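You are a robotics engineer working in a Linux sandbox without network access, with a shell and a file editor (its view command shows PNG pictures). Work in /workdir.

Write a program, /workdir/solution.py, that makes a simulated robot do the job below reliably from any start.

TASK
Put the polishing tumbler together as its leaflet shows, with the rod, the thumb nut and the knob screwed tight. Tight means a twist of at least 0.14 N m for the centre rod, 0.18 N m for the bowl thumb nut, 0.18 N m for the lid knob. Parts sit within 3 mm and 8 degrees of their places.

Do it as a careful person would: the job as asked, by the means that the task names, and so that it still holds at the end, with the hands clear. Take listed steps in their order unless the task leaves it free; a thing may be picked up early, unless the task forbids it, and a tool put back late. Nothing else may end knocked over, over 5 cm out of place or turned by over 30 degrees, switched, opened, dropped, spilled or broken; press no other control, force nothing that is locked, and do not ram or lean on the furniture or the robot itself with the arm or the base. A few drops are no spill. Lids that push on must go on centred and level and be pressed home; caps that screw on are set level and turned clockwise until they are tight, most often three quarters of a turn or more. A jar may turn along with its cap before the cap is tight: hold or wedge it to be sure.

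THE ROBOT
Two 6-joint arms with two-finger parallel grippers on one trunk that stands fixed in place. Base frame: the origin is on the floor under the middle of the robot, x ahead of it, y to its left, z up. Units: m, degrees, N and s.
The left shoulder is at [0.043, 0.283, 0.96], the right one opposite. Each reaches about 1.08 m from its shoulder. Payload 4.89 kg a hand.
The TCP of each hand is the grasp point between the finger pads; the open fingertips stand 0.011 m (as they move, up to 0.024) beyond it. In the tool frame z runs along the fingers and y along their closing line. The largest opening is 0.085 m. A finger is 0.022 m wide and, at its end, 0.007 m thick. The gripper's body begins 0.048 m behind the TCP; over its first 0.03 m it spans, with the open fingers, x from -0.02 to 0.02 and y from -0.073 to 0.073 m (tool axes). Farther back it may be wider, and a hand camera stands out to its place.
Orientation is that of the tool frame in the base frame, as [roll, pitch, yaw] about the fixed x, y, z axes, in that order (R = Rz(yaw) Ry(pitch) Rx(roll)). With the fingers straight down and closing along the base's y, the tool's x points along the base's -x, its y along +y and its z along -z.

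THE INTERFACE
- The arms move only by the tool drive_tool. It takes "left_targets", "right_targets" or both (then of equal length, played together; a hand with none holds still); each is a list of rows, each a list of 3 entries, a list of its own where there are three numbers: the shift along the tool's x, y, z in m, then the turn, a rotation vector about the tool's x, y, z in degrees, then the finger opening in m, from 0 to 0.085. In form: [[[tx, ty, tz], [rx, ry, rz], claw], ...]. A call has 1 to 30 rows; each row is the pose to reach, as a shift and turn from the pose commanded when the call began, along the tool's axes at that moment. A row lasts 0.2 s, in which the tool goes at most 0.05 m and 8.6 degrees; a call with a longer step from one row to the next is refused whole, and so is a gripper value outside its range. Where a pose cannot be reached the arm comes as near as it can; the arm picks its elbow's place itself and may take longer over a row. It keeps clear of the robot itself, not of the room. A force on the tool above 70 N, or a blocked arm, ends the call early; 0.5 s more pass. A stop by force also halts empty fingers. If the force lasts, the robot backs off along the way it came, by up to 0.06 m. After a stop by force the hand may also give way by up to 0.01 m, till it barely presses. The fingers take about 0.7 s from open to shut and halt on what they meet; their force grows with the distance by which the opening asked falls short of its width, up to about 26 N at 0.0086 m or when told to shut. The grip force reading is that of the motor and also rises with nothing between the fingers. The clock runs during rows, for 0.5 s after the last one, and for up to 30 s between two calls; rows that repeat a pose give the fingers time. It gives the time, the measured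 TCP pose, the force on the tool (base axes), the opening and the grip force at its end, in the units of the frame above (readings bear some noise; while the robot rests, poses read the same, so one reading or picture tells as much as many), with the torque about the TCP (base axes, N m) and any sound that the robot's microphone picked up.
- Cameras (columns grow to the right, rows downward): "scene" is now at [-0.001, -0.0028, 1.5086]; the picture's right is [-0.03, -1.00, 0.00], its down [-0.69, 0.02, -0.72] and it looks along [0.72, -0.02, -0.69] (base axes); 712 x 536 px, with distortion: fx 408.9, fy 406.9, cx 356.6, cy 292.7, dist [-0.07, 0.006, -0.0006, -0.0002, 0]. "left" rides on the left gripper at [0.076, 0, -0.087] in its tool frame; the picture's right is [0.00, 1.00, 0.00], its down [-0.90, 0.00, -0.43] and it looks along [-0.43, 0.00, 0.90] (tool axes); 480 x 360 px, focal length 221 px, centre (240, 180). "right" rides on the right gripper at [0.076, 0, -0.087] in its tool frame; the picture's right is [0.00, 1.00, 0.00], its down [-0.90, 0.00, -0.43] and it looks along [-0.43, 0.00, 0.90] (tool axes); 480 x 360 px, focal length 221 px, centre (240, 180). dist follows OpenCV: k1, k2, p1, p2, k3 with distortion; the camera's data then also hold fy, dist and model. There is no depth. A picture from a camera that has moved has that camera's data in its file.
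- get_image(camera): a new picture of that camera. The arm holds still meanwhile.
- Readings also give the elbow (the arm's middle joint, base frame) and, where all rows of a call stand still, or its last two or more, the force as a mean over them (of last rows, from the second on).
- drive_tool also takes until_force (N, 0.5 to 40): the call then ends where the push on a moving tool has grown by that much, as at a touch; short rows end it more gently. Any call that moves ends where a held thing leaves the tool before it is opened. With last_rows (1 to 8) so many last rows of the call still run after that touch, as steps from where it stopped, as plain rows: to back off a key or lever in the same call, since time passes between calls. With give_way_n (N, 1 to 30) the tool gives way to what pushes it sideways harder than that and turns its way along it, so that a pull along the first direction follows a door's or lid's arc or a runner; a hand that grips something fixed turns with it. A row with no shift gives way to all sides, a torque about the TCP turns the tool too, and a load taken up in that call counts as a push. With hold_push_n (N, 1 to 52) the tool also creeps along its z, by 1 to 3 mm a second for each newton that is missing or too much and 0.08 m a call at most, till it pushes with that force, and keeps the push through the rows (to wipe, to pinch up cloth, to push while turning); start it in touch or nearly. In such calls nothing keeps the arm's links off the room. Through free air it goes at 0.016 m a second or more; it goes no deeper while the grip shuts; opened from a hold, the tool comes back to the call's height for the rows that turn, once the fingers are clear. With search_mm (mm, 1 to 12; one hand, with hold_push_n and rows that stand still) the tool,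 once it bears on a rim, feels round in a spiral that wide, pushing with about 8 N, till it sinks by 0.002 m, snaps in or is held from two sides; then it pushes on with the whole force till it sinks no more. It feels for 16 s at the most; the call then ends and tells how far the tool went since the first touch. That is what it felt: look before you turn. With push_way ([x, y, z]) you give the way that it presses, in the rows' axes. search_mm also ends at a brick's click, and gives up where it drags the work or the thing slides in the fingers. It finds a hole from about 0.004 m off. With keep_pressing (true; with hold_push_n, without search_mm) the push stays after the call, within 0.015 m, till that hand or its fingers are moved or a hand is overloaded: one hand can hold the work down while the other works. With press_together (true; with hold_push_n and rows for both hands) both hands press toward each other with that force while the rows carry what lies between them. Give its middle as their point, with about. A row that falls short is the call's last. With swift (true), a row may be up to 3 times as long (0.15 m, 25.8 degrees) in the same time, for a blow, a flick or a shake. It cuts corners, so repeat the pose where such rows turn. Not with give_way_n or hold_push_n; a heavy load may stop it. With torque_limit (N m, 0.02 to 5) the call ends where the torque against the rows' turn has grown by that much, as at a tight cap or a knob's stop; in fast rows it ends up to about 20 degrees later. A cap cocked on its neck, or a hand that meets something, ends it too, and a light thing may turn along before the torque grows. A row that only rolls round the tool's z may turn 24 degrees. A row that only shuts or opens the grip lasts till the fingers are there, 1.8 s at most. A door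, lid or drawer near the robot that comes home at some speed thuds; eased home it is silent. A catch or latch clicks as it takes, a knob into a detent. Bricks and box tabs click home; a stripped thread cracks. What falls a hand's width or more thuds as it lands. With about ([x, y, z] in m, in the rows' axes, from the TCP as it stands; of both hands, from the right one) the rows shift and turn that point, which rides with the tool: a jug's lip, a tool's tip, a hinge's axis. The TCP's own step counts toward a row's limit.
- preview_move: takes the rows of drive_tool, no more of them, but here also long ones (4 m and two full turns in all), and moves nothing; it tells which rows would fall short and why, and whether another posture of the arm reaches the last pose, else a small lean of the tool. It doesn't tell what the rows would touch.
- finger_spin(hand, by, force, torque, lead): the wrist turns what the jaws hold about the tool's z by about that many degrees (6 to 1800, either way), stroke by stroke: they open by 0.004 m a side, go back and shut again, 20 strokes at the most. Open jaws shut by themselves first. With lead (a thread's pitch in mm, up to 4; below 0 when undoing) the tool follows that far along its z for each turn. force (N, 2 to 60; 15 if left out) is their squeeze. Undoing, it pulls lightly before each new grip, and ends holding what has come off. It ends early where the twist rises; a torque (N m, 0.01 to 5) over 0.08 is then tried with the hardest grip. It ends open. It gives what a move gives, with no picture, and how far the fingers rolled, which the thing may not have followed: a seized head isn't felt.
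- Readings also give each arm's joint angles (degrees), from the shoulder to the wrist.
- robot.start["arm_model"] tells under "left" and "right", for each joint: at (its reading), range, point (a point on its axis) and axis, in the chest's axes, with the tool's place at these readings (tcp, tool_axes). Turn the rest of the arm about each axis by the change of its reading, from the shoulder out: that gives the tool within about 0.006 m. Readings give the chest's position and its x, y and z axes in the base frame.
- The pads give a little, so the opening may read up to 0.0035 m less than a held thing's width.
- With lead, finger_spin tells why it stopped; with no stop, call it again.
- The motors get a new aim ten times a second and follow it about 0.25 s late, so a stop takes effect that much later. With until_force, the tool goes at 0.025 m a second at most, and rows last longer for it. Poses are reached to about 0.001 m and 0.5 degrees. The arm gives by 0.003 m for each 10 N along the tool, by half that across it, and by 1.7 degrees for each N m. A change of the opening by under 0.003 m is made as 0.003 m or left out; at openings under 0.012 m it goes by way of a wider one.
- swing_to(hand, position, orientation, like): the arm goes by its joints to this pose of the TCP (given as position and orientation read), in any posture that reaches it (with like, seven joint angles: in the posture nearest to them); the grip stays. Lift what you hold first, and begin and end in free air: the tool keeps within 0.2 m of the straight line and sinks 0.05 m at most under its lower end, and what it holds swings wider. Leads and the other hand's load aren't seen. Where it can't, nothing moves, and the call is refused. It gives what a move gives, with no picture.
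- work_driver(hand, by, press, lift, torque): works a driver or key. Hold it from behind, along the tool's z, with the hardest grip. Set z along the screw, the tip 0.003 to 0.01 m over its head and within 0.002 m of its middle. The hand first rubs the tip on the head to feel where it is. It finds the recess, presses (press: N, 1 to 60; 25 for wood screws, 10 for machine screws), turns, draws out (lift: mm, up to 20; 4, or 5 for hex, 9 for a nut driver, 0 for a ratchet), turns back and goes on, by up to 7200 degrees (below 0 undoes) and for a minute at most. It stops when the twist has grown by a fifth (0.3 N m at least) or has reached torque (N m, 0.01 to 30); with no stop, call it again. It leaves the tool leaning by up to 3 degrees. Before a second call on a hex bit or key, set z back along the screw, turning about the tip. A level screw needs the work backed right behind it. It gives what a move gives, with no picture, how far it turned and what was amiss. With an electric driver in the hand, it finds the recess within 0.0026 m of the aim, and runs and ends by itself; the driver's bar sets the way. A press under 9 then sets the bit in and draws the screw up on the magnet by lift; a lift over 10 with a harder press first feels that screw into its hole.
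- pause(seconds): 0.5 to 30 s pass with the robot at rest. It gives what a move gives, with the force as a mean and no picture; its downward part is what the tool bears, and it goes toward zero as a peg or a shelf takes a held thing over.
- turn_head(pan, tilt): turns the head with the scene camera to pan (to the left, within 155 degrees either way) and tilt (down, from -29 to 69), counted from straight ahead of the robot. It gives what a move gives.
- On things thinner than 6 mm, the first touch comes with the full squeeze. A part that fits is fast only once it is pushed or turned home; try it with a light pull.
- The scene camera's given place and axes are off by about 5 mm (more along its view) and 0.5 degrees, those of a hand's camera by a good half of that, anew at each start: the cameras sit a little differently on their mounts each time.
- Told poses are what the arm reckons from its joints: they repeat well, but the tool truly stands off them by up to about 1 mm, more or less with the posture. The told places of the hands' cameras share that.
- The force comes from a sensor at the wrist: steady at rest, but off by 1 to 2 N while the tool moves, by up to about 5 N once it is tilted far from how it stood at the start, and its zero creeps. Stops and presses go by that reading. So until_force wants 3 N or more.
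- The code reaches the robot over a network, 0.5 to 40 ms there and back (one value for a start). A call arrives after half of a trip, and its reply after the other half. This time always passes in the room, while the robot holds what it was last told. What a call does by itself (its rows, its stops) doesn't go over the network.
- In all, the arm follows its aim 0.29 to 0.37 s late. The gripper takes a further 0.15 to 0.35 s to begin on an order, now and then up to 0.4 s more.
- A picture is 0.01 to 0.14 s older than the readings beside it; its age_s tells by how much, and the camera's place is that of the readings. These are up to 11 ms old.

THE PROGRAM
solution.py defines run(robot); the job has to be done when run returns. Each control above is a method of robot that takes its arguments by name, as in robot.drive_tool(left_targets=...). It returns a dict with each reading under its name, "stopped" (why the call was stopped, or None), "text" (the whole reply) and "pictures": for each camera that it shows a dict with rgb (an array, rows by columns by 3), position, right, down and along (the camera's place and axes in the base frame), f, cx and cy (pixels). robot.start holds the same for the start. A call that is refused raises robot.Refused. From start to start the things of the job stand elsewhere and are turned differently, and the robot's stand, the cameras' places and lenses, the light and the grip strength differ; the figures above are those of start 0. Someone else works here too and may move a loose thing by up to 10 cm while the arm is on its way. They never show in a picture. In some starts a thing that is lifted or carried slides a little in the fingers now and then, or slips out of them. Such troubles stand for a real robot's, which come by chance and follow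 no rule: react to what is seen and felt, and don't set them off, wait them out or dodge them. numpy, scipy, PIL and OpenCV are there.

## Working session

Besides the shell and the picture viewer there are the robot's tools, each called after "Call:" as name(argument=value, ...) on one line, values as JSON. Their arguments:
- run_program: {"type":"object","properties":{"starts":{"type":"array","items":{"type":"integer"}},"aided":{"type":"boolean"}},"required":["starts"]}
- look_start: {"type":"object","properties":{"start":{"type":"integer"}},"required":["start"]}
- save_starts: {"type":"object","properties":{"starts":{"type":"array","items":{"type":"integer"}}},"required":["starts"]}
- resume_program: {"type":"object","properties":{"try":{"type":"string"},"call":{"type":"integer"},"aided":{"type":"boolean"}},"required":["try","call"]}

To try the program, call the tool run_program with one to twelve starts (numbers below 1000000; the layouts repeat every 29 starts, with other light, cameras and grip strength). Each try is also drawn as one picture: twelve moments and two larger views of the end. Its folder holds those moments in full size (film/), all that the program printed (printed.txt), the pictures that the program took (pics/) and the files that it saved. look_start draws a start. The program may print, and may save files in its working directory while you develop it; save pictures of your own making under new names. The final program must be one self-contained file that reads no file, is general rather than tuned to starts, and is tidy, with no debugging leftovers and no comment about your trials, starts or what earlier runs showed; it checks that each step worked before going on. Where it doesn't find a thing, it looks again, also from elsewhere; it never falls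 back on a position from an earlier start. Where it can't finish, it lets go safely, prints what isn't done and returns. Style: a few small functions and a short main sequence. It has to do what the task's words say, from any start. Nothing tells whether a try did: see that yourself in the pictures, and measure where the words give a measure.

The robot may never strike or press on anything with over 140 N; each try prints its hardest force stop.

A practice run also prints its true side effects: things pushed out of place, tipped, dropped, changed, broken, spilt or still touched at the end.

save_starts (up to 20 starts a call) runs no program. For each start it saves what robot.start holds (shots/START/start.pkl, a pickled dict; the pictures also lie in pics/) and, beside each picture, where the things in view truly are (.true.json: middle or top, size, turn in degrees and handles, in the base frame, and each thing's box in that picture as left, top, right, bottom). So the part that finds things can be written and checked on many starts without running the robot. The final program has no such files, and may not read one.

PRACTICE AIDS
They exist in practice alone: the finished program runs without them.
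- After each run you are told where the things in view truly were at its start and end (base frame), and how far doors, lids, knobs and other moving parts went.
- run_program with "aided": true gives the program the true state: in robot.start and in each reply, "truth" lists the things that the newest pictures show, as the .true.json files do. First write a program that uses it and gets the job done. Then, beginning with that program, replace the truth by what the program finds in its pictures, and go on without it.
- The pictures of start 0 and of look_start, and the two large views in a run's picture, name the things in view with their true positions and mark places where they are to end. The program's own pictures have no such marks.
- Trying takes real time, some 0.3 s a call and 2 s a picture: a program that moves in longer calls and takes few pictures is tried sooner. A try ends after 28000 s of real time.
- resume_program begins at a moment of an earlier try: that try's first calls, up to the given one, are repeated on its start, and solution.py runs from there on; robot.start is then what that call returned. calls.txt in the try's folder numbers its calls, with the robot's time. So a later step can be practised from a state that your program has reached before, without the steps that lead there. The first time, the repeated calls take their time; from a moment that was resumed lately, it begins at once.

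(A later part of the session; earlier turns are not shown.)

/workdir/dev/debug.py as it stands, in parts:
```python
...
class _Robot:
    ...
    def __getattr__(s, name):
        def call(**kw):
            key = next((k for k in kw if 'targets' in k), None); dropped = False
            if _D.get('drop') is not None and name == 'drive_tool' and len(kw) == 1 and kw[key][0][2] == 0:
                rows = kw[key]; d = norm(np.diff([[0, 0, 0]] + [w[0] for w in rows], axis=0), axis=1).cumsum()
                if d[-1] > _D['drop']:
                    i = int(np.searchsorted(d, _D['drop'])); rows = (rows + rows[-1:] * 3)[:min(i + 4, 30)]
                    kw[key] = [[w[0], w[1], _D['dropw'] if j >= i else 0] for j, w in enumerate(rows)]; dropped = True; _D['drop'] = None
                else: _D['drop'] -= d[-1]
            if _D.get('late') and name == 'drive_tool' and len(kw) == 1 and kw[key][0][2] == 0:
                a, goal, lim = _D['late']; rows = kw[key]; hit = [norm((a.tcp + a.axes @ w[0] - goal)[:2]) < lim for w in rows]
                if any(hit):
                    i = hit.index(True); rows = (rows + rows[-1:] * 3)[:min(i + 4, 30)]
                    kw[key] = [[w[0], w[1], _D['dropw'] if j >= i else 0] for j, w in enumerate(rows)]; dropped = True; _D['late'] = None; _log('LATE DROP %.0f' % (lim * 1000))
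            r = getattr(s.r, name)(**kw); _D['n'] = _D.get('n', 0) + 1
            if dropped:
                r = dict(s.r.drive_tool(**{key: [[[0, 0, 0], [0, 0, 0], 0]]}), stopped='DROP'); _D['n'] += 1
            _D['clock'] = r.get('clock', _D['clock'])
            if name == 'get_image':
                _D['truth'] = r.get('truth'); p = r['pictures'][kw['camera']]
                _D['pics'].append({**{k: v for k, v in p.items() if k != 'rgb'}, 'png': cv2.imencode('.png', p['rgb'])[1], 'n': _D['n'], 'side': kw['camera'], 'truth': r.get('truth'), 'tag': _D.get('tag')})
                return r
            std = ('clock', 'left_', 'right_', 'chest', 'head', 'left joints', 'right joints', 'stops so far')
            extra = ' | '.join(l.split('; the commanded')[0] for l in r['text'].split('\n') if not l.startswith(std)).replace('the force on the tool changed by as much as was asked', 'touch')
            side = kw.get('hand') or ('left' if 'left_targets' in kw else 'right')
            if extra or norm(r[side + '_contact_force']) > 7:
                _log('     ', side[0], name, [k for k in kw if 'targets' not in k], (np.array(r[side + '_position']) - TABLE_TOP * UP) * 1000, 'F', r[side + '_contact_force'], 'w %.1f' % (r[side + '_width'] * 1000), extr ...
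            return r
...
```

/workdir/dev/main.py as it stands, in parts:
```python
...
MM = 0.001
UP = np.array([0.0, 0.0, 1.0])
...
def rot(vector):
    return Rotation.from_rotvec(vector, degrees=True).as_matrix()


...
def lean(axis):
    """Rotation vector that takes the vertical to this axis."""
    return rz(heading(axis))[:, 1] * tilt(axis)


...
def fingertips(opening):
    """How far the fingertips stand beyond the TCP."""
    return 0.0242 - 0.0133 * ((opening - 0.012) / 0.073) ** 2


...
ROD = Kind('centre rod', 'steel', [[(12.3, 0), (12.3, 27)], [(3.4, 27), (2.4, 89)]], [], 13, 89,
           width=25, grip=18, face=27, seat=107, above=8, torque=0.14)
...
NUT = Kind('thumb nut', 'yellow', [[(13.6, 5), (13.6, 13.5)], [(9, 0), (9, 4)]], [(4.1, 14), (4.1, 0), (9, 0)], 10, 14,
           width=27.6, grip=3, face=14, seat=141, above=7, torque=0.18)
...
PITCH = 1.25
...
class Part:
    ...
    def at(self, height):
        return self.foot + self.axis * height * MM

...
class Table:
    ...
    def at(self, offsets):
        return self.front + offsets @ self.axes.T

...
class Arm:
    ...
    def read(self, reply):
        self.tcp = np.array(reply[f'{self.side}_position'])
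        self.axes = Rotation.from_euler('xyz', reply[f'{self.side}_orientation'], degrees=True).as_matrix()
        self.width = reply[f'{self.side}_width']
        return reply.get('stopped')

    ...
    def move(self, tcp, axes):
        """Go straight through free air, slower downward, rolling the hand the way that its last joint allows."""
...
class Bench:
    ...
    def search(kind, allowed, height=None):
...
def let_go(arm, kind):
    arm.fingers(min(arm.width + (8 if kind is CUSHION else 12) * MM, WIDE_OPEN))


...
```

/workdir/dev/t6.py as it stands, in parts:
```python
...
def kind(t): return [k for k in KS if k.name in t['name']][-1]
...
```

```bash
cd /workdir; awk '/in hand centre rod/{buf=""} {buf=buf"\n"$0} /FELT thumb nut/{print buf; exit}' runs/014_start1/printed.txt | sed "s/\['hand.*lead'\]//; s/drive_tool//; s/(right hand)//" | grep -v until_force | cut -c1-190 | head -50; python - <<'EOF'
import re,glob
for f in sorted(glob.glob('/workdir/runs/0[123]*/printed.txt')):
    t=open(f).read()
    m=re.search(r'FELT bowl.*FELT thumb nut',t,re.S)
    if not m or f[14:17] not in ('014','024','029'): continue
    s=m[0][m[0].rfind('gripped'):]
    print(f[14:26],'search' if 'search_mm' in s else '      ',re.findall(r'lowered \[(.*)\]',s),re.findall(r'inserted \[(.*)\]',s),[round(float(x)) for x in re.findall(r'rolled: ([\d.]+)',s)],re.findall(r'tool tilt (\d+)',s))
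EOF
```

```text
[ 496 #229]   in hand centre rod at [857.  -82.3 129.2] tilt 1 hd 121 turn 79.8 sc 0.61 | ERR [-0.2  0.1  0.7] tilt 1 turn 9 tool tilt 0 yaw 20 w 24.8
[ 499 #230]   lowered [-0.1 -0.5 -0.5]
[ 499 #230]   inserted [-0.1 -0.5 -0.5]
[ 567 #233]       r finger_spin  [856.5 -81.9 153.6] F [0.0, 0.2, 0.6] w 37.6 fingers rolled: 1060.0 | strokes: 7
[ 632 #234]       r finger_spin  [856.5 -80.7 150.5] F [0.3, 0.0, 0.2] w 38.0 fingers rolled: 900.0 | strokes: 6
[ 667 #235]       r finger_spin  [856.7 -80.9 150.4] F [0.0, 0.4, 0.0] w 38.0 fingers rolled: 187.0 | strokes: 4 | stopped: the twist at the wrist rose to the torque asked for
[ 672 #238]   FELT centre rod -0.8
[ 672 #239]   seat centre rod at [856.4 -81.7 107. ] tilt 0 hd 0 turn 34.8 sc 0.00 | ERR [-0.6 -0.7 -0.5] tilt 0 turn 16
[ 690 #248] inspect right bowl at [ 930.2 -288.7    8. ] tilt 0 hd 0 turn 0.0 sc 0.85 | ERR [0.2 0.3 0. ] tilt 0 turn 44
[ 690 #248]   pick tool tilt 0 roll -0 width 44 open 56 bite 12.0 cost 55
[ 703 #252]   gripped w 44.0 [ 930.3 -288.7   69.7]
[ 708 #256]   in hand bowl at [856.2 -81.8 205.8] tilt 0 hd 110 turn 19.9 sc 0.85 | ERR [-0.9 -0.8 -0.2] tilt 0 turn 64 tool tilt 0 yaw 20 w 44.0
[ 722 #258]   lowered [ 0.1 -0.2 -0.2]
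[ 722 #258]   inserted [ 0.1 -0.2 -0.2]
[ 729 #262]   FELT bowl 0.2
[ 729 #263]   seat bowl at [856.4 -81.7  89. ] tilt 0 hd 0 turn 34.8 sc 0.00 | ERR [-0.6  0.3  0. ] tilt 0 turn 64
[ 747 #272] inspect right thumb nut at [ 889.8 -467.4    8. ] tilt 0 hd 0 turn 0.0 sc 0.81 | ERR [-0.2 -0.4  0. ] tilt 0 turn 36
[ 747 #272]   pick tool tilt 0 roll 2 width 28 open 40 bite 11.0 cost 19
[ 757 #276]   gripped w 27.6 [ 890.3 -467.5   35.1]
[ 764 #280]   in hand thumb nut at [855.6 -81.7 206.2] tilt 0 hd 2 turn 35.2 sc 0.81 | ERR [-0.4 -0.7  0.2] tilt 0 turn 71 tool tilt 0 yaw 20 w 27.6
[ 771 #281]   lowered [0.3 0.2 0.1]
[ 771 #281]   inserted [0.3 0.2 0.1]
[ 839 #284]       r finger_spin  [856.4 -81.7 171.6] F [0.6, 0.1, 0.2] w 41.6 fingers rolled: 1060.0 | strokes: 7
[ 903 #285]       r finger_spin  [856.6 -81.5 168.7] F [0.5, 0.1, 0.6] w 41.6 fingers rolled: 900.0 | strokes: 6
[ 949 #286]       r finger_spin  [855.9 -81.9 167.5] F [0.6, 0.2, 0.1] w 41.6 fingers rolled: 234.0 | strokes: 5 | stopped: the twist at the wrist rose to the torque asked for
[ 954 #289]   FELT thumb nut -0.1
014_start1/p        ['0.3 0.2 0.1'] ['0.3 0.2 0.1'] [1060, 900, 234] ['0']
014_start10/ search [' 0.4 -0.2  4.9'] ['-1.2 -0.1 -0.7'] [1050, 900, 442] ['0']
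014_start13/        ['0.2 0.1 0.1'] ['0.2 0.1 0.1'] [1050, 900, 278] ['0']
014_start15/        ['0.3 0.1 0.2'] ['0.3 0.1 0.2'] [1060, 900, 279] ['0']
014_start5/p search [' 0.5 -0.5 48.3'] ['0.2 0.9 4.9'] [1050, 900, 817, 870, 428] ['0']
014_start6/p        [' 0.2 -0.1  0.4'] [' 0.2 -0.1  0.4'] [1050, 900, 285] ['0']
014_start7/p search ['-0.   0.3  4.8'] ['-0.7 -0.  -0.2'] [1050, 900, 290] ['0']
024_start58/        ['-0.2  0.2  0.1'] ['-0.2  0.2  0.1'] [1050, 1050, 151, 8] ['0']
024_start60/ search ['-0.  -0.6  3.5'] ['-3.   0.7  0.5'] [1060, 1060, 161, 1] ['0']
024_start63/        [' 0.1 -0.5  0.3'] [' 0.1 -0.5  0.3'] [1050, 1050, 331, 13] ['0']
024_start64/ search ['0.1 0.2 5.1'] ['-1.  -0.2 -0.2'] [1050, 1050, 157, 0] ['0']
024_start65/        ['-0.   0.1  0.5'] ['-0.   0.1  0.5'] [1060, 1060, 161, 1] ['0']
024_start69/        ['-0.  -0.4  1.6'] ['-0.  -0.4  1.6'] [1050, 1050, 151, 0] ['0']
024_start71/        ['-0.1  0.1  0.5'] ['-0.1  0.1  0.5'] [1050, 1050, 156, 0] ['0']
024_start72/        [' 0.3 -0.1  0.5'] [' 0.3 -0.1  0.5'] [1050, 1050, 151, 1] ['0']
024_start73/        [' 0.2 -0.2  0.5'] [' 0.2 -0.2  0.5'] [1060, 1060, 166, 8] ['0']
029_start116 search ['0.1 0.2 6.4'] ['-0.5  2.6  1.5'] [1060, 1060, 162, 1] ['10']
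029_start46/        ['-0.1 -0.3  0.4'] ['-0.1 -0.3  0.4'] [1050, 1050, 151, 1] ['0']
029_start47/ search [' 0.3 -0.4  5.1'] ['-1.2  2.4  0.4'] [1050, 1050, 151, 1] ['0']
029_start48/        [' 0.1 -0.1  0.1'] [' 0.1 -0.1  0.1'] [1050, 1050, 151, 1] ['0']
029_start50/        ['0.2 0.2 0.6'] ['0.2 0.2 0.6'] [1050, 1050, 156, 8] ['0']
029_start51/        ['0.6 0.3 0.4'] ['0.6 0.3 0.4'] [1060, 1060, 151, 1] ['0']
029_start52/        ['-0.3 -0.   0.3'] ['-0.3 -0.   0.3'] [1050, 1050, 151, 1] ['0']
029_start54/        [' 0.3 -0.1  0.5'] [' 0.3 -0.1  0.5'] [1060, 1060, 166, 8] ['0']
029_start55/        ['0.1 0.  0.3'] ['0.1 0.  0.3'] [1040, 1040, 142, 16] ['0']
```

```bash
cd /workdir/dev; cat > exp3.py <<'EOF'

np.set_printoptions(suppress=True, precision=3, linewidth=200)
def truth(robot, tag):
    r = robot.get_image(camera='right')
    print(tag, [(t['name'].split()[-1], t['centre'][2], t['yaw']) for t in r['truth'] if t['name'].split()[-1] in ('rod', 'nut', 'plate', 'bowl', 'base')])
def start(robot):
    class T:
        yaw = 0; axes = np.eye(3)
        def from_wall(s, p): return 1
    arm = Arm(robot, 'right', T()); arm.opening = arm.width
    return arm
def short(r): return ' | '.join(l for l in r['text'].split('\n') if not l.startswith(('clock', 'left', 'right_j', 'right j', 'right_e', 'chest', 'head', 'stops so')))
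EOF
cat main.py exp3.py > ../solution.py; cat >> ../solution.py <<'EOF'
def run(robot):
    arm = start(robot); truth(robot, 'at 658')
    seat = Part(NUT, np.array([0.8484, -0.040, 0.881]), UP); kind = NUT
    axes = rot(-lean(-arm.axes[:, 2])) @ arm.axes
    for i in range(2):
        arm.move(seat.at(0.5 + kind.grip + fingertips(kind.width * MM) / MM), axes)
        r = robot.finger_spin(hand='right', by=1080, force=30, torque=0.18 * (1.4, 1.3)[i], lead=PITCH); arm.read(r); print(short(r))
        truth(robot, 'spin')
EOF
```

```text
(no output)
```

Call:
resume_program(try="029_start116", call=658, aided=true)

```text
start 116: the program ran to its end; ended at 1893 s after 7 calls; force stops 0; side effects: none; picture: runs/035_start116/film.png
truly, at the start (base frame, m): tumbler base middle [0.884, -0.028, 0.771], turned -82.0 degrees; coil spring middle [0.827, 0.085, 0.748], turned 179.0 degrees; coil spring middle [0.879, 0.079, 0.748], turned -179.0 degrees; coil spring middle [0.892, 0.165, 0.763], turned -135.0 degrees; coil spring middle [0.875, 0.24, 0.763], turned -76.0 degrees; motor plate middle [0.965, 0.27, 0.792], turned -90.0 degrees; rubber cushion middle [0.795, 0.27, 0.762], turned -90.0 degrees; tumbler bowl middle [0.933, -0.274, 0.783], turned -88.0 degrees; tumbler lid middle [0.737, -0.247, 0.76], turned 103.0 degrees; lid washer middle [0.749, -0.381, 0.758], turned -87.0 degrees; centre rod middle [1.064, -0.361, 0.752], turned -125.0 degrees; bowl thumb nut middle [0.941, -0.404, 0.755], turned 174.0 degrees; lid knob middle [0.83, -0.415, 0.757], turned -17.0 degrees; bowl board middle [0.875, -0.28, 0.754], turned -87.0 degrees
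truly, at the end (base frame, m): tumbler base middle [0.848, -0.039, 0.771], turned -82.0 degrees; coil spring middle [0.817, -0.081, 0.805], turned 149.0 degrees; coil spring middle [0.806, -0.008, 0.805], turned 122.0 degrees; coil spring middle [0.89, -0.07, 0.805], turned 166.0 degrees; coil spring middle [0.88, 0.003, 0.805], turned -141.0 degrees; motor plate middle [0.848, -0.039, 0.814], turned -81.0 degrees; rubber cushion middle [0.849, -0.041, 0.827], turned -97.0 degrees; tumbler bowl middle [0.848, -0.04, 0.864], turned -104.0 degrees; tumbler lid middle [0.737, -0.247, 0.76], turned 103.0 degrees; centre rod middle [0.848, -0.039, 0.892], turned -88.0 degrees; bowl thumb nut middle [0.848, -0.039, 0.888], turned 111.0 degrees; bowl board middle [0.875, -0.28, 0.754], turned -87.0 degrees; spring board middle [0.88, 0.23, 0.752], turned -90.0 degrees; tumbler leaflet middle [1.216, -0.142, 0.873], turned -89.0 degrees
at 658 [('base', 0.771, -82.0), ('plate', 0.814, -83.0), ('bowl', 0.864, -106.0), ('rod', 0.892, -90.0), ('nut', 0.888, -83.0)]
right_position: [0.8482, -0.04, 0.9076] | right_orientation: [179.6, 0.1, 112.4] | right_contact_force: [0.9, 1.5, 1.7] | right_mean force: [0.81, 1.63, 1.63] | right_ft_torque: [-0.21, 0.14, 0.01] | right_width: 0.0417 | right_grasp_force: 0.1 | fingers rolled: 130.0 | strokes: 3 | stopped: the twist at the wrist rose to the torque asked for
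spin [('base', 0.771, -82.0), ('plate', 0.814, -81.0), ('bowl', 0.864, -104.0), ('rod', 0.892, -88.0), ('nut', 0.888, 117.0)]
right_position: [0.8484, -0.0396, 0.9083] | right_orientation: [179.9, 0.1, -147.0] | right_contact_force: [0.9, 1.4, 1.7] | right_mean force: [0.84, 1.5, 1.65] | right_ft_torque: [-0.21, 0.13, 0.01] | right_width: 0.0417 | right_grasp_force: 0.0 | fingers rolled: 0.0 | strokes: 2 | stopped: the twist at the wrist rose to the torque asked for
spin [('base', 0.771, -82.0), ('plate', 0.814, -81.0), ('bowl', 0.864, -104.0), ('rod', 0.892, -88.0), ('nut', 0.888, 111.0)]
```

```bash
cd /workdir/dev; cat main.py exp3.py > ../solution.py; cat >> ../solution.py <<'EOF'
def run(robot):
    arm = start(robot); truth(robot, 'at 655')
    seat = Part(NUT, np.array([0.8484, -0.040, 0.881]), UP); kind = NUT
    axes = rot(-lean(-arm.axes[:, 2])) @ arm.axes
    for i in range(2):
        if i: arm.move(seat.at(3.75 + kind.grip + fingertips(kind.width * MM) / MM), axes)
        r = robot.finger_spin(hand='right', by=1080, force=30, torque=0.18 * 1.4, lead=PITCH); arm.read(r); print(short(r))
        truth(robot, 'spin')
EOF
```

```text
(no output)
```

Call:
resume_program(try="029_start116", call=655, aided=true)

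```text
start 116: the program ran to its end; ended at 1842 s after 6 calls; force stops 0; side effects: none; picture: runs/036_start116/film.png
truly, at the start (base frame, m): tumbler base middle [0.884, -0.028, 0.771], turned -82.0 degrees; coil spring middle [0.827, 0.085, 0.748], turned 179.0 degrees; coil spring middle [0.879, 0.079, 0.748], turned -179.0 degrees; coil spring middle [0.892, 0.165, 0.763], turned -135.0 degrees; coil spring middle [0.875, 0.24, 0.763], turned -76.0 degrees; motor plate middle [0.965, 0.27, 0.792], turned -90.0 degrees; rubber cushion middle [0.795, 0.27, 0.762], turned -90.0 degrees; tumbler bowl middle [0.933, -0.274, 0.783], turned -88.0 degrees; tumbler lid middle [0.737, -0.247, 0.76], turned 103.0 degrees; lid washer middle [0.749, -0.381, 0.758], turned -87.0 degrees; centre rod middle [1.064, -0.361, 0.752], turned -125.0 degrees; bowl thumb nut middle [0.941, -0.404, 0.755], turned 174.0 degrees; lid knob middle [0.83, -0.415, 0.757], turned -17.0 degrees; bowl board middle [0.875, -0.28, 0.754], turned -87.0 degrees
truly, at the end (base frame, m): tumbler base middle [0.848, -0.039, 0.771], turned -82.0 degrees; coil spring middle [0.816, -0.08, 0.805], turned 151.0 degrees; coil spring middle [0.807, -0.007, 0.805], turned 121.0 degrees; coil spring middle [0.89, -0.071, 0.805], turned 166.0 degrees; coil spring middle [0.881, 0.002, 0.805], turned -141.0 degrees; motor plate middle [0.848, -0.039, 0.814], turned -84.0 degrees; rubber cushion middle [0.849, -0.04, 0.827], turned -99.0 degrees; tumbler bowl middle [0.847, -0.039, 0.864], turned -98.0 degrees; tumbler lid middle [0.737, -0.247, 0.76], turned 103.0 degrees; lid washer middle [0.749, -0.381, 0.758], turned -87.0 degrees; centre rod middle [0.848, -0.039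, 0.892], turned -103.0 degrees; bowl thumb nut middle [0.848, -0.039, 0.888], turned -104.0 degrees; bowl board middle [0.875, -0.28, 0.754], turned -87.0 degrees; spring board middle [0.88, 0.23, 0.752], turned -90.0 degrees; tumbler leaflet middle [1.216, -0.142, 0.873], turned -89.0 degrees
at 655 [('base', 0.771, -82.0), ('plate', 0.814, -82.0), ('bowl', 0.864, -96.0), ('rod', 0.892, -102.0), ('nut', 0.895, -145.0)]
right_position: [0.8474, -0.0386, 0.9117] | right_orientation: [179.1, 0.5, 43.1] | right_contact_force: [1.2, 1.8, 1.6] | right_mean force: [1.07, 1.54, 1.63] | right_ft_torque: [-0.25, 0.17, 0.01] | right_width: 0.0417 | right_grasp_force: 0.1 | fingers rolled: 1060.0 | strokes: 7
spin [('base', 0.771, -82.0), ('plate', 0.814, -83.0), ('bowl', 0.864, -97.0), ('rod', 0.892, -102.0), ('nut', 0.892, -124.0)]
right_position: [0.8478, -0.039, 0.9084] | right_orientation: [179.6, -0.2, 43.3] | right_contact_force: [0.6, 1.7, 1.6] | right_mean force: [0.5, 1.69, 1.62] | right_ft_torque: [-0.25, 0.09, 0.01] | right_width: 0.0417 | right_grasp_force: 0.1 | fingers rolled: 1060.0 | strokes: 7
spin [('base', 0.771, -82.0), ('plate', 0.814, -84.0), ('bowl', 0.864, -98.0), ('rod', 0.892, -103.0), ('nut', 0.888, -104.0)]
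```

```bash
cd /workdir/dev; cat >> exp3.py <<'EOF'
def rel(robot, a='rod', b='plate'):
    T = {t['name'].split()[-1]: t['yaw'] for t in robot.get_image(camera='right')['truth']}
    return '%s-%s %s (%s %s base %s)' % (a, b, (T.get(a, np.nan) - T.get(b, np.nan)) % 360, b, T.get(b), T.get('base'))
def twist(robot, step, count, limit, names=('rod', 'plate'), every=1):
    zero = robot.pause(seconds=0.5)['right_ft_torque'][2]
    robot.drive_tool(right_targets=[[[0, 0, 0], [0, 0, 0], 0]] * 3)
    for i in range(count):
        r = robot.drive_tool(right_targets=[[[0, 0, 0], [0, 0, step * k], 0] for k in (0.33, 0.67, 1, 1)])
        t = r['right_ft_torque'][2] - zero
        print('   turn', step * (i + 1), 'torque %.2f' % t, rel(robot, *names) if i % every == 0 else '', r.get('heard') or '')
        if abs(t) > limit: break
    w = r['right_width'] + 0.012
    robot.drive_tool(right_targets=[[[0, 0, 0], [0, 0, 0], w]] * 3)
    robot.drive_tool(right_targets=[[[0, 0, 0], [0, 0, -step * (i + 1) * k], w] for k in np.linspace(0.1, 1, 10)])
    print('released', rel(robot, *names))
EOF
cat main.py exp3.py > ../solution.py; cat >> ../solution.py <<'EOF'
def run(robot):
    arm = start(robot); kind = ROD
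    seat = Part(ROD, np.array([0.8396, -0.0207, 0.847]), UP)
    let_go(arm, kind); print(rel(robot))
    axes = rot(-lean(-arm.axes[:, 2])) @ arm.axes
    def go(h): arm.move(seat.at(h + kind.grip + fingertips(kind.width * MM) / MM), axes)
    for h, by in ((8, 1080), (4.75, 1000)):
        go(h); r = robot.finger_spin(hand='right', by=by, force=30, torque=0.14 * 1.4, lead=PITCH); arm.read(r); print(short(r)[-100:], rel(robot))
    go(0.5)
    twist(robot, 5, 30, 0.24)
    twist(robot, -4, 9, 0.5)
    for spare in (1.4, 1.3):
        arm.read(robot.pause(seconds=0.5)); go(0.5)
        r = robot.finger_spin(hand='right', by=1080, force=30, torque=0.14 * spare, lead=PITCH); arm.read(r); print(short(r)[-100:], rel(robot))
    go(0.5)
    twist(robot, 4, 30, 0.6)
EOF
```

```text
(no output)
```

Call:
resume_program(try="029_start54", call=291, aided=true)

```text
start 54: the program ran to its end; ended at 943 s after 153 calls; force stops 0; side effects: none; picture: runs/037_start54/film.png
truly, at the start (base frame, m): tumbler base middle [0.846, -0.02, 0.771], turned -96.0 degrees; coil spring middle [0.81, 0.108, 0.748], turned 179.0 degrees; coil spring middle [0.653, 0.141, 0.763], turned 155.0 degrees; coil spring middle [0.84, 0.105, 0.748], turned -1.0 degrees; coil spring middle [0.766, 0.096, 0.755], turned -142.0 degrees; motor plate middle [0.881, 0.293, 0.792], turned -91.0 degrees; rubber cushion middle [0.711, 0.295, 0.762], turned -91.0 degrees; tumbler bowl middle [0.872, -0.214, 0.783], turned -3.0 degrees; tumbler lid middle [0.689, -0.241, 0.76], turned -92.0 degrees; lid washer middle [0.645, -0.385, 0.758], turned -92.0 degrees; centre rod middle [1.056, -0.373, 0.749], turned -146.0 degrees; bowl thumb nut middle [0.811, -0.368, 0.755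], turned -70.0 degrees; lid knob middle [0.748, -0.392, 0.757], turned -41.0 degrees; spring board middle [0.795, 0.254, 0.752], turned -91.0 degrees; bowl board middle [0.778, -0.294, 0.754], turned -92.0 degrees
truly, at the end (base frame, m): tumbler base middle [0.839, -0.022, 0.771], turned -96.0 degrees; coil spring middle [0.872, -0.063, 0.805], turned 61.0 degrees; coil spring middle [0.798, -0.054, 0.805], turned 116.0 degrees; coil spring middle [0.807, 0.019, 0.805], turned -119.0 degrees; coil spring middle [0.88, 0.01, 0.805], turned -103.0 degrees; motor plate middle [0.839, -0.022, 0.814], turned -98.0 degrees; rubber cushion middle [0.84, -0.02, 0.827], turned -114.0 degrees; tumbler bowl middle [0.872, -0.214, 0.783], turned -3.0 degrees; tumbler lid middle [0.689, -0.241, 0.76], turned -92.0 degrees; centre rod middle [0.839, -0.022, 0.892], turned -6.0 degrees; tumbler leaflet middle [1.116, -0.019, 0.873], turned -90.0 degrees; spring board middle [0.795, 0.254, 0.752], turned -91.0 degrees; bowl board middle [0.778, -0.294, 0.754], turned -92.0 degrees
n -28 torque -0.03 rod-plate 119.0 (plate -94.0 base -96.0) 
   turn -32 torque -0.02 rod-plate 124.0 (plate -95.0 base -96.0) 
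   turn -36 torque -0.02 rod-plate 128.0 (plate -95.0 base -96.0) 
released rod-plate 128.0 (plate -95.0 base -96.0)
1 | fingers rolled: 33.0 | strokes: 2 | stopped: the twist at the wrist rose to the torque asked for rod-plate 92.0 (plate -94.0 base -96.0)
.0 | fingers rolled: 0.0 | strokes: 2 | stopped: the twist at the wrist rose to the torque asked for rod-plate 92.0 (plate -95.0 base -96.0)
   turn 4 torque 0.31 rod-plate 92.0 (plate -98.0 base -96.0) 
   turn 8 torque 0.37 rod-plate 92.0 (plate -98.0 base -96.0) 
   turn 12 torque 0.27 rod-plate 92.0 (plate -98.0 base -96.0) 
   turn 16 torque 0.22 rod-plate 92.0 (plate -98.0 base -96.0) 
   turn 20 torque 0.20 rod-plate 92.0 (plate -98.0 base -96.0) 
   turn 24 torque 0.33 rod-plate 92.0 (plate -98.0 base -96.0) 
   turn 28 torque 0.28 rod-plate 92.0 (plate -98.0 base -96.0) 
   turn 32 torque 0.26 rod-plate 92.0 (plate -98.0 base -96.0) 
   turn 36 torque 0.21 rod-plate 92.0 (plate -98.0 base -96.0) 
   turn 40 torque 0.28 rod-plate 92.0 (plate -98.0 base -96.0) 
   turn 44 torque 0.37 rod-plate 92.0 (plate -98.0 base -96.0) 
   turn 48 torque 0.30 rod-plate 92.0 (plate -98.0 base -96.0) 
   turn 52 torque 0.22 rod-plate 92.0 (plate -98.0 base -96.0) 
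   turn 56 torque 0.24 rod-plate 92.0 (plate -98.0 base -96.0) 
   turn 60 torque 0.33 rod-plate 92.0 (plate -98.0 base -96.0) 
   turn 64 torque 0.32 rod-plate 92.0 (plate -98.0 base -96.0) 
   turn 68 torque 0.26 rod-plate 92.0 (plate -98.0 base -96.0) 
   turn 72 torque 0.21 rod-plate 92.0 (plate -98.0 base -96.0) 
   turn 76 torque 0.28 rod-plate 92.0 (plate -98.0 base -96.0) 
   turn 80 torque 0.38 rod-plate 93.0 (plate -99.0 base -96.0) 
   turn 84 torque 0.30 rod-plate 92.0 (plate -98.0 base -96.0) 
   turn 88 torque 0.22 rod-plate 92.0 (plate -98.0 base -96.0) 
   turn 92 torque 0.25 rod-plate 92.0 (plate -98.0 base -96.0) 
   turn 96 torque 0.32 rod-plate 92.0 (plate -98.0 base -96.0) 
   turn 100 torque 0.33 rod-plate 92.0 (plate -99.0 base -96.0) 
   turn 104 torque 0.27 rod-plate 93.0 (plate -99.0 base -96.0) 
   turn 108 torque 0.20 rod-plate 92.0 (plate -98.0 base -96.0) 
   turn 112 torque 0.28 rod-plate 92.0 (plate -98.0 base -96.0) 
   turn 116 torque 0.35 rod-plate 92.0 (plate -99.0 base -96.0) 
   turn 120 torque 0.30 rod-plate 92.0 (plate -99.0 base -96.0) 
released rod-plate 92.0 (plate -98.0 base -96.0)
```

```bash
cat /workdir/runs/037_start54/printed.txt | head -45
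```

```text
rod-plate 92.0 (plate -96.0 base -96.0)
.17, 0.16, 0.0] | right_width: 0.0381 | right_grasp_force: 0.1 | fingers rolled: 1060.0 | strokes: 7 rod-plate 114.0 (plate -97.0 base -96.0)
0.11, 0.1, 0.0] | right_width: 0.0381 | right_grasp_force: 0.1 | fingers rolled: 1000.0 | strokes: 7 rod-plate 194.0 (plate -97.0 base -96.0)
   turn 5 torque 0.02 rod-plate 190.0 (plate -97.0 base -96.0) 
   turn 10 torque 0.03 rod-plate 185.0 (plate -97.0 base -96.0) 
   turn 15 torque 0.03 rod-plate 180.0 (plate -97.0 base -96.0) 
   turn 20 torque 0.02 rod-plate 175.0 (plate -97.0 base -96.0) 
   turn 25 torque 0.02 rod-plate 170.0 (plate -97.0 base -96.0) 
   turn 30 torque 0.03 rod-plate 165.0 (plate -97.0 base -96.0) 
   turn 35 torque 0.04 rod-plate 160.0 (plate -97.0 base -96.0) 
   turn 40 torque 0.03 rod-plate 155.0 (plate -97.0 base -96.0) 
   turn 45 torque 0.03 rod-plate 150.0 (plate -97.0 base -96.0) 
   turn 50 torque 0.03 rod-plate 145.0 (plate -97.0 base -96.0) 
   turn 55 torque 0.03 rod-plate 140.0 (plate -97.0 base -96.0) 
   turn 60 torque 0.03 rod-plate 135.0 (plate -97.0 base -96.0) 
   turn 65 torque 0.04 rod-plate 130.0 (plate -97.0 base -96.0) 
   turn 70 torque 0.04 rod-plate 124.0 (plate -96.0 base -96.0) 
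   turn 75 torque 0.05 rod-plate 119.0 (plate -96.0 base -96.0) 
   turn 80 torque 0.09 rod-plate 115.0 (plate -97.0 base -96.0) 
   turn 85 torque 0.13 rod-plate 110.0 (plate -97.0 base -96.0) 
   turn 90 torque 0.18 rod-plate 105.0 (plate -97.0 base -96.0) 
   turn 95 torque 0.17 rod-plate 101.0 (plate -97.0 base -96.0) 
   turn 100 torque 0.23 rod-plate 99.0 (plate -98.0 base -96.0) 
   turn 105 torque 0.24 rod-plate 94.0 (plate -98.0 base -96.0) 
released rod-plate 94.0 (plate -97.0 base -96.0)
   turn -4 torque -0.23 rod-plate 96.0 (plate -95.0 base -96.0) 
   turn -8 torque -0.22 rod-plate 99.0 (plate -94.0 base -96.0) 
   turn -12 torque -0.19 rod-plate 103.0 (plate -94.0 base -96.0) 
   turn -16 torque -0.15 rod-plate 107.0 (plate -94.0 base -96.0) 
   turn -20 torque -0.11 rod-plate 111.0 (plate -94.0 base -96.0) 
   turn -24 torque -0.07 rod-plate 115.0 (plate -94.0 base -96.0) 
   turn -28 torque -0.03 rod-plate 119.0 (plate -94.0 base -96.0) 
   turn -32 torque -0.02 rod-plate 124.0 (plate -95.0 base -96.0) 
   turn -36 torque -0.02 rod-plate 128.0 (plate -95.0 base -96.0) 
released rod-plate 128.0 (plate -95.0 base -96.0)
1 | fingers rolled: 33.0 | strokes: 2 | stopped: the twist at the wrist rose to the torque asked for rod-plate 92.0 (plate -94.0 base -96.0)
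.0 | fingers rolled: 0.0 | strokes: 2 | stopped: the twist at the wrist rose to the torque asked for rod-plate 92.0 (plate -95.0 base -96.0)
   turn 4 torque 0.31 rod-plate 92.0 (plate -98.0 base -96.0) 
   turn 8 torque 0.37 rod-plate 92.0 (plate -98.0 base -96.0) 
   turn 12 torque 0.27 rod-plate 92.0 (plate -98.0 base -96.0) 
   turn 16 torque 0.22 rod-plate 92.0 (plate -98.0 base -96.0) 
   turn 20 torque 0.20 rod-plate 92.0 (plate -98.0 base -96.0) 
   turn 24 torque 0.33 rod-plate 92.0 (plate -98.0 base -96.0) 
   turn 28 torque 0.28 rod-plate 92.0 (plate -98.0 base -96.0) 
   turn 32 torque 0.26 rod-plate 92.0 (plate -98.0 base -96.0) 
```

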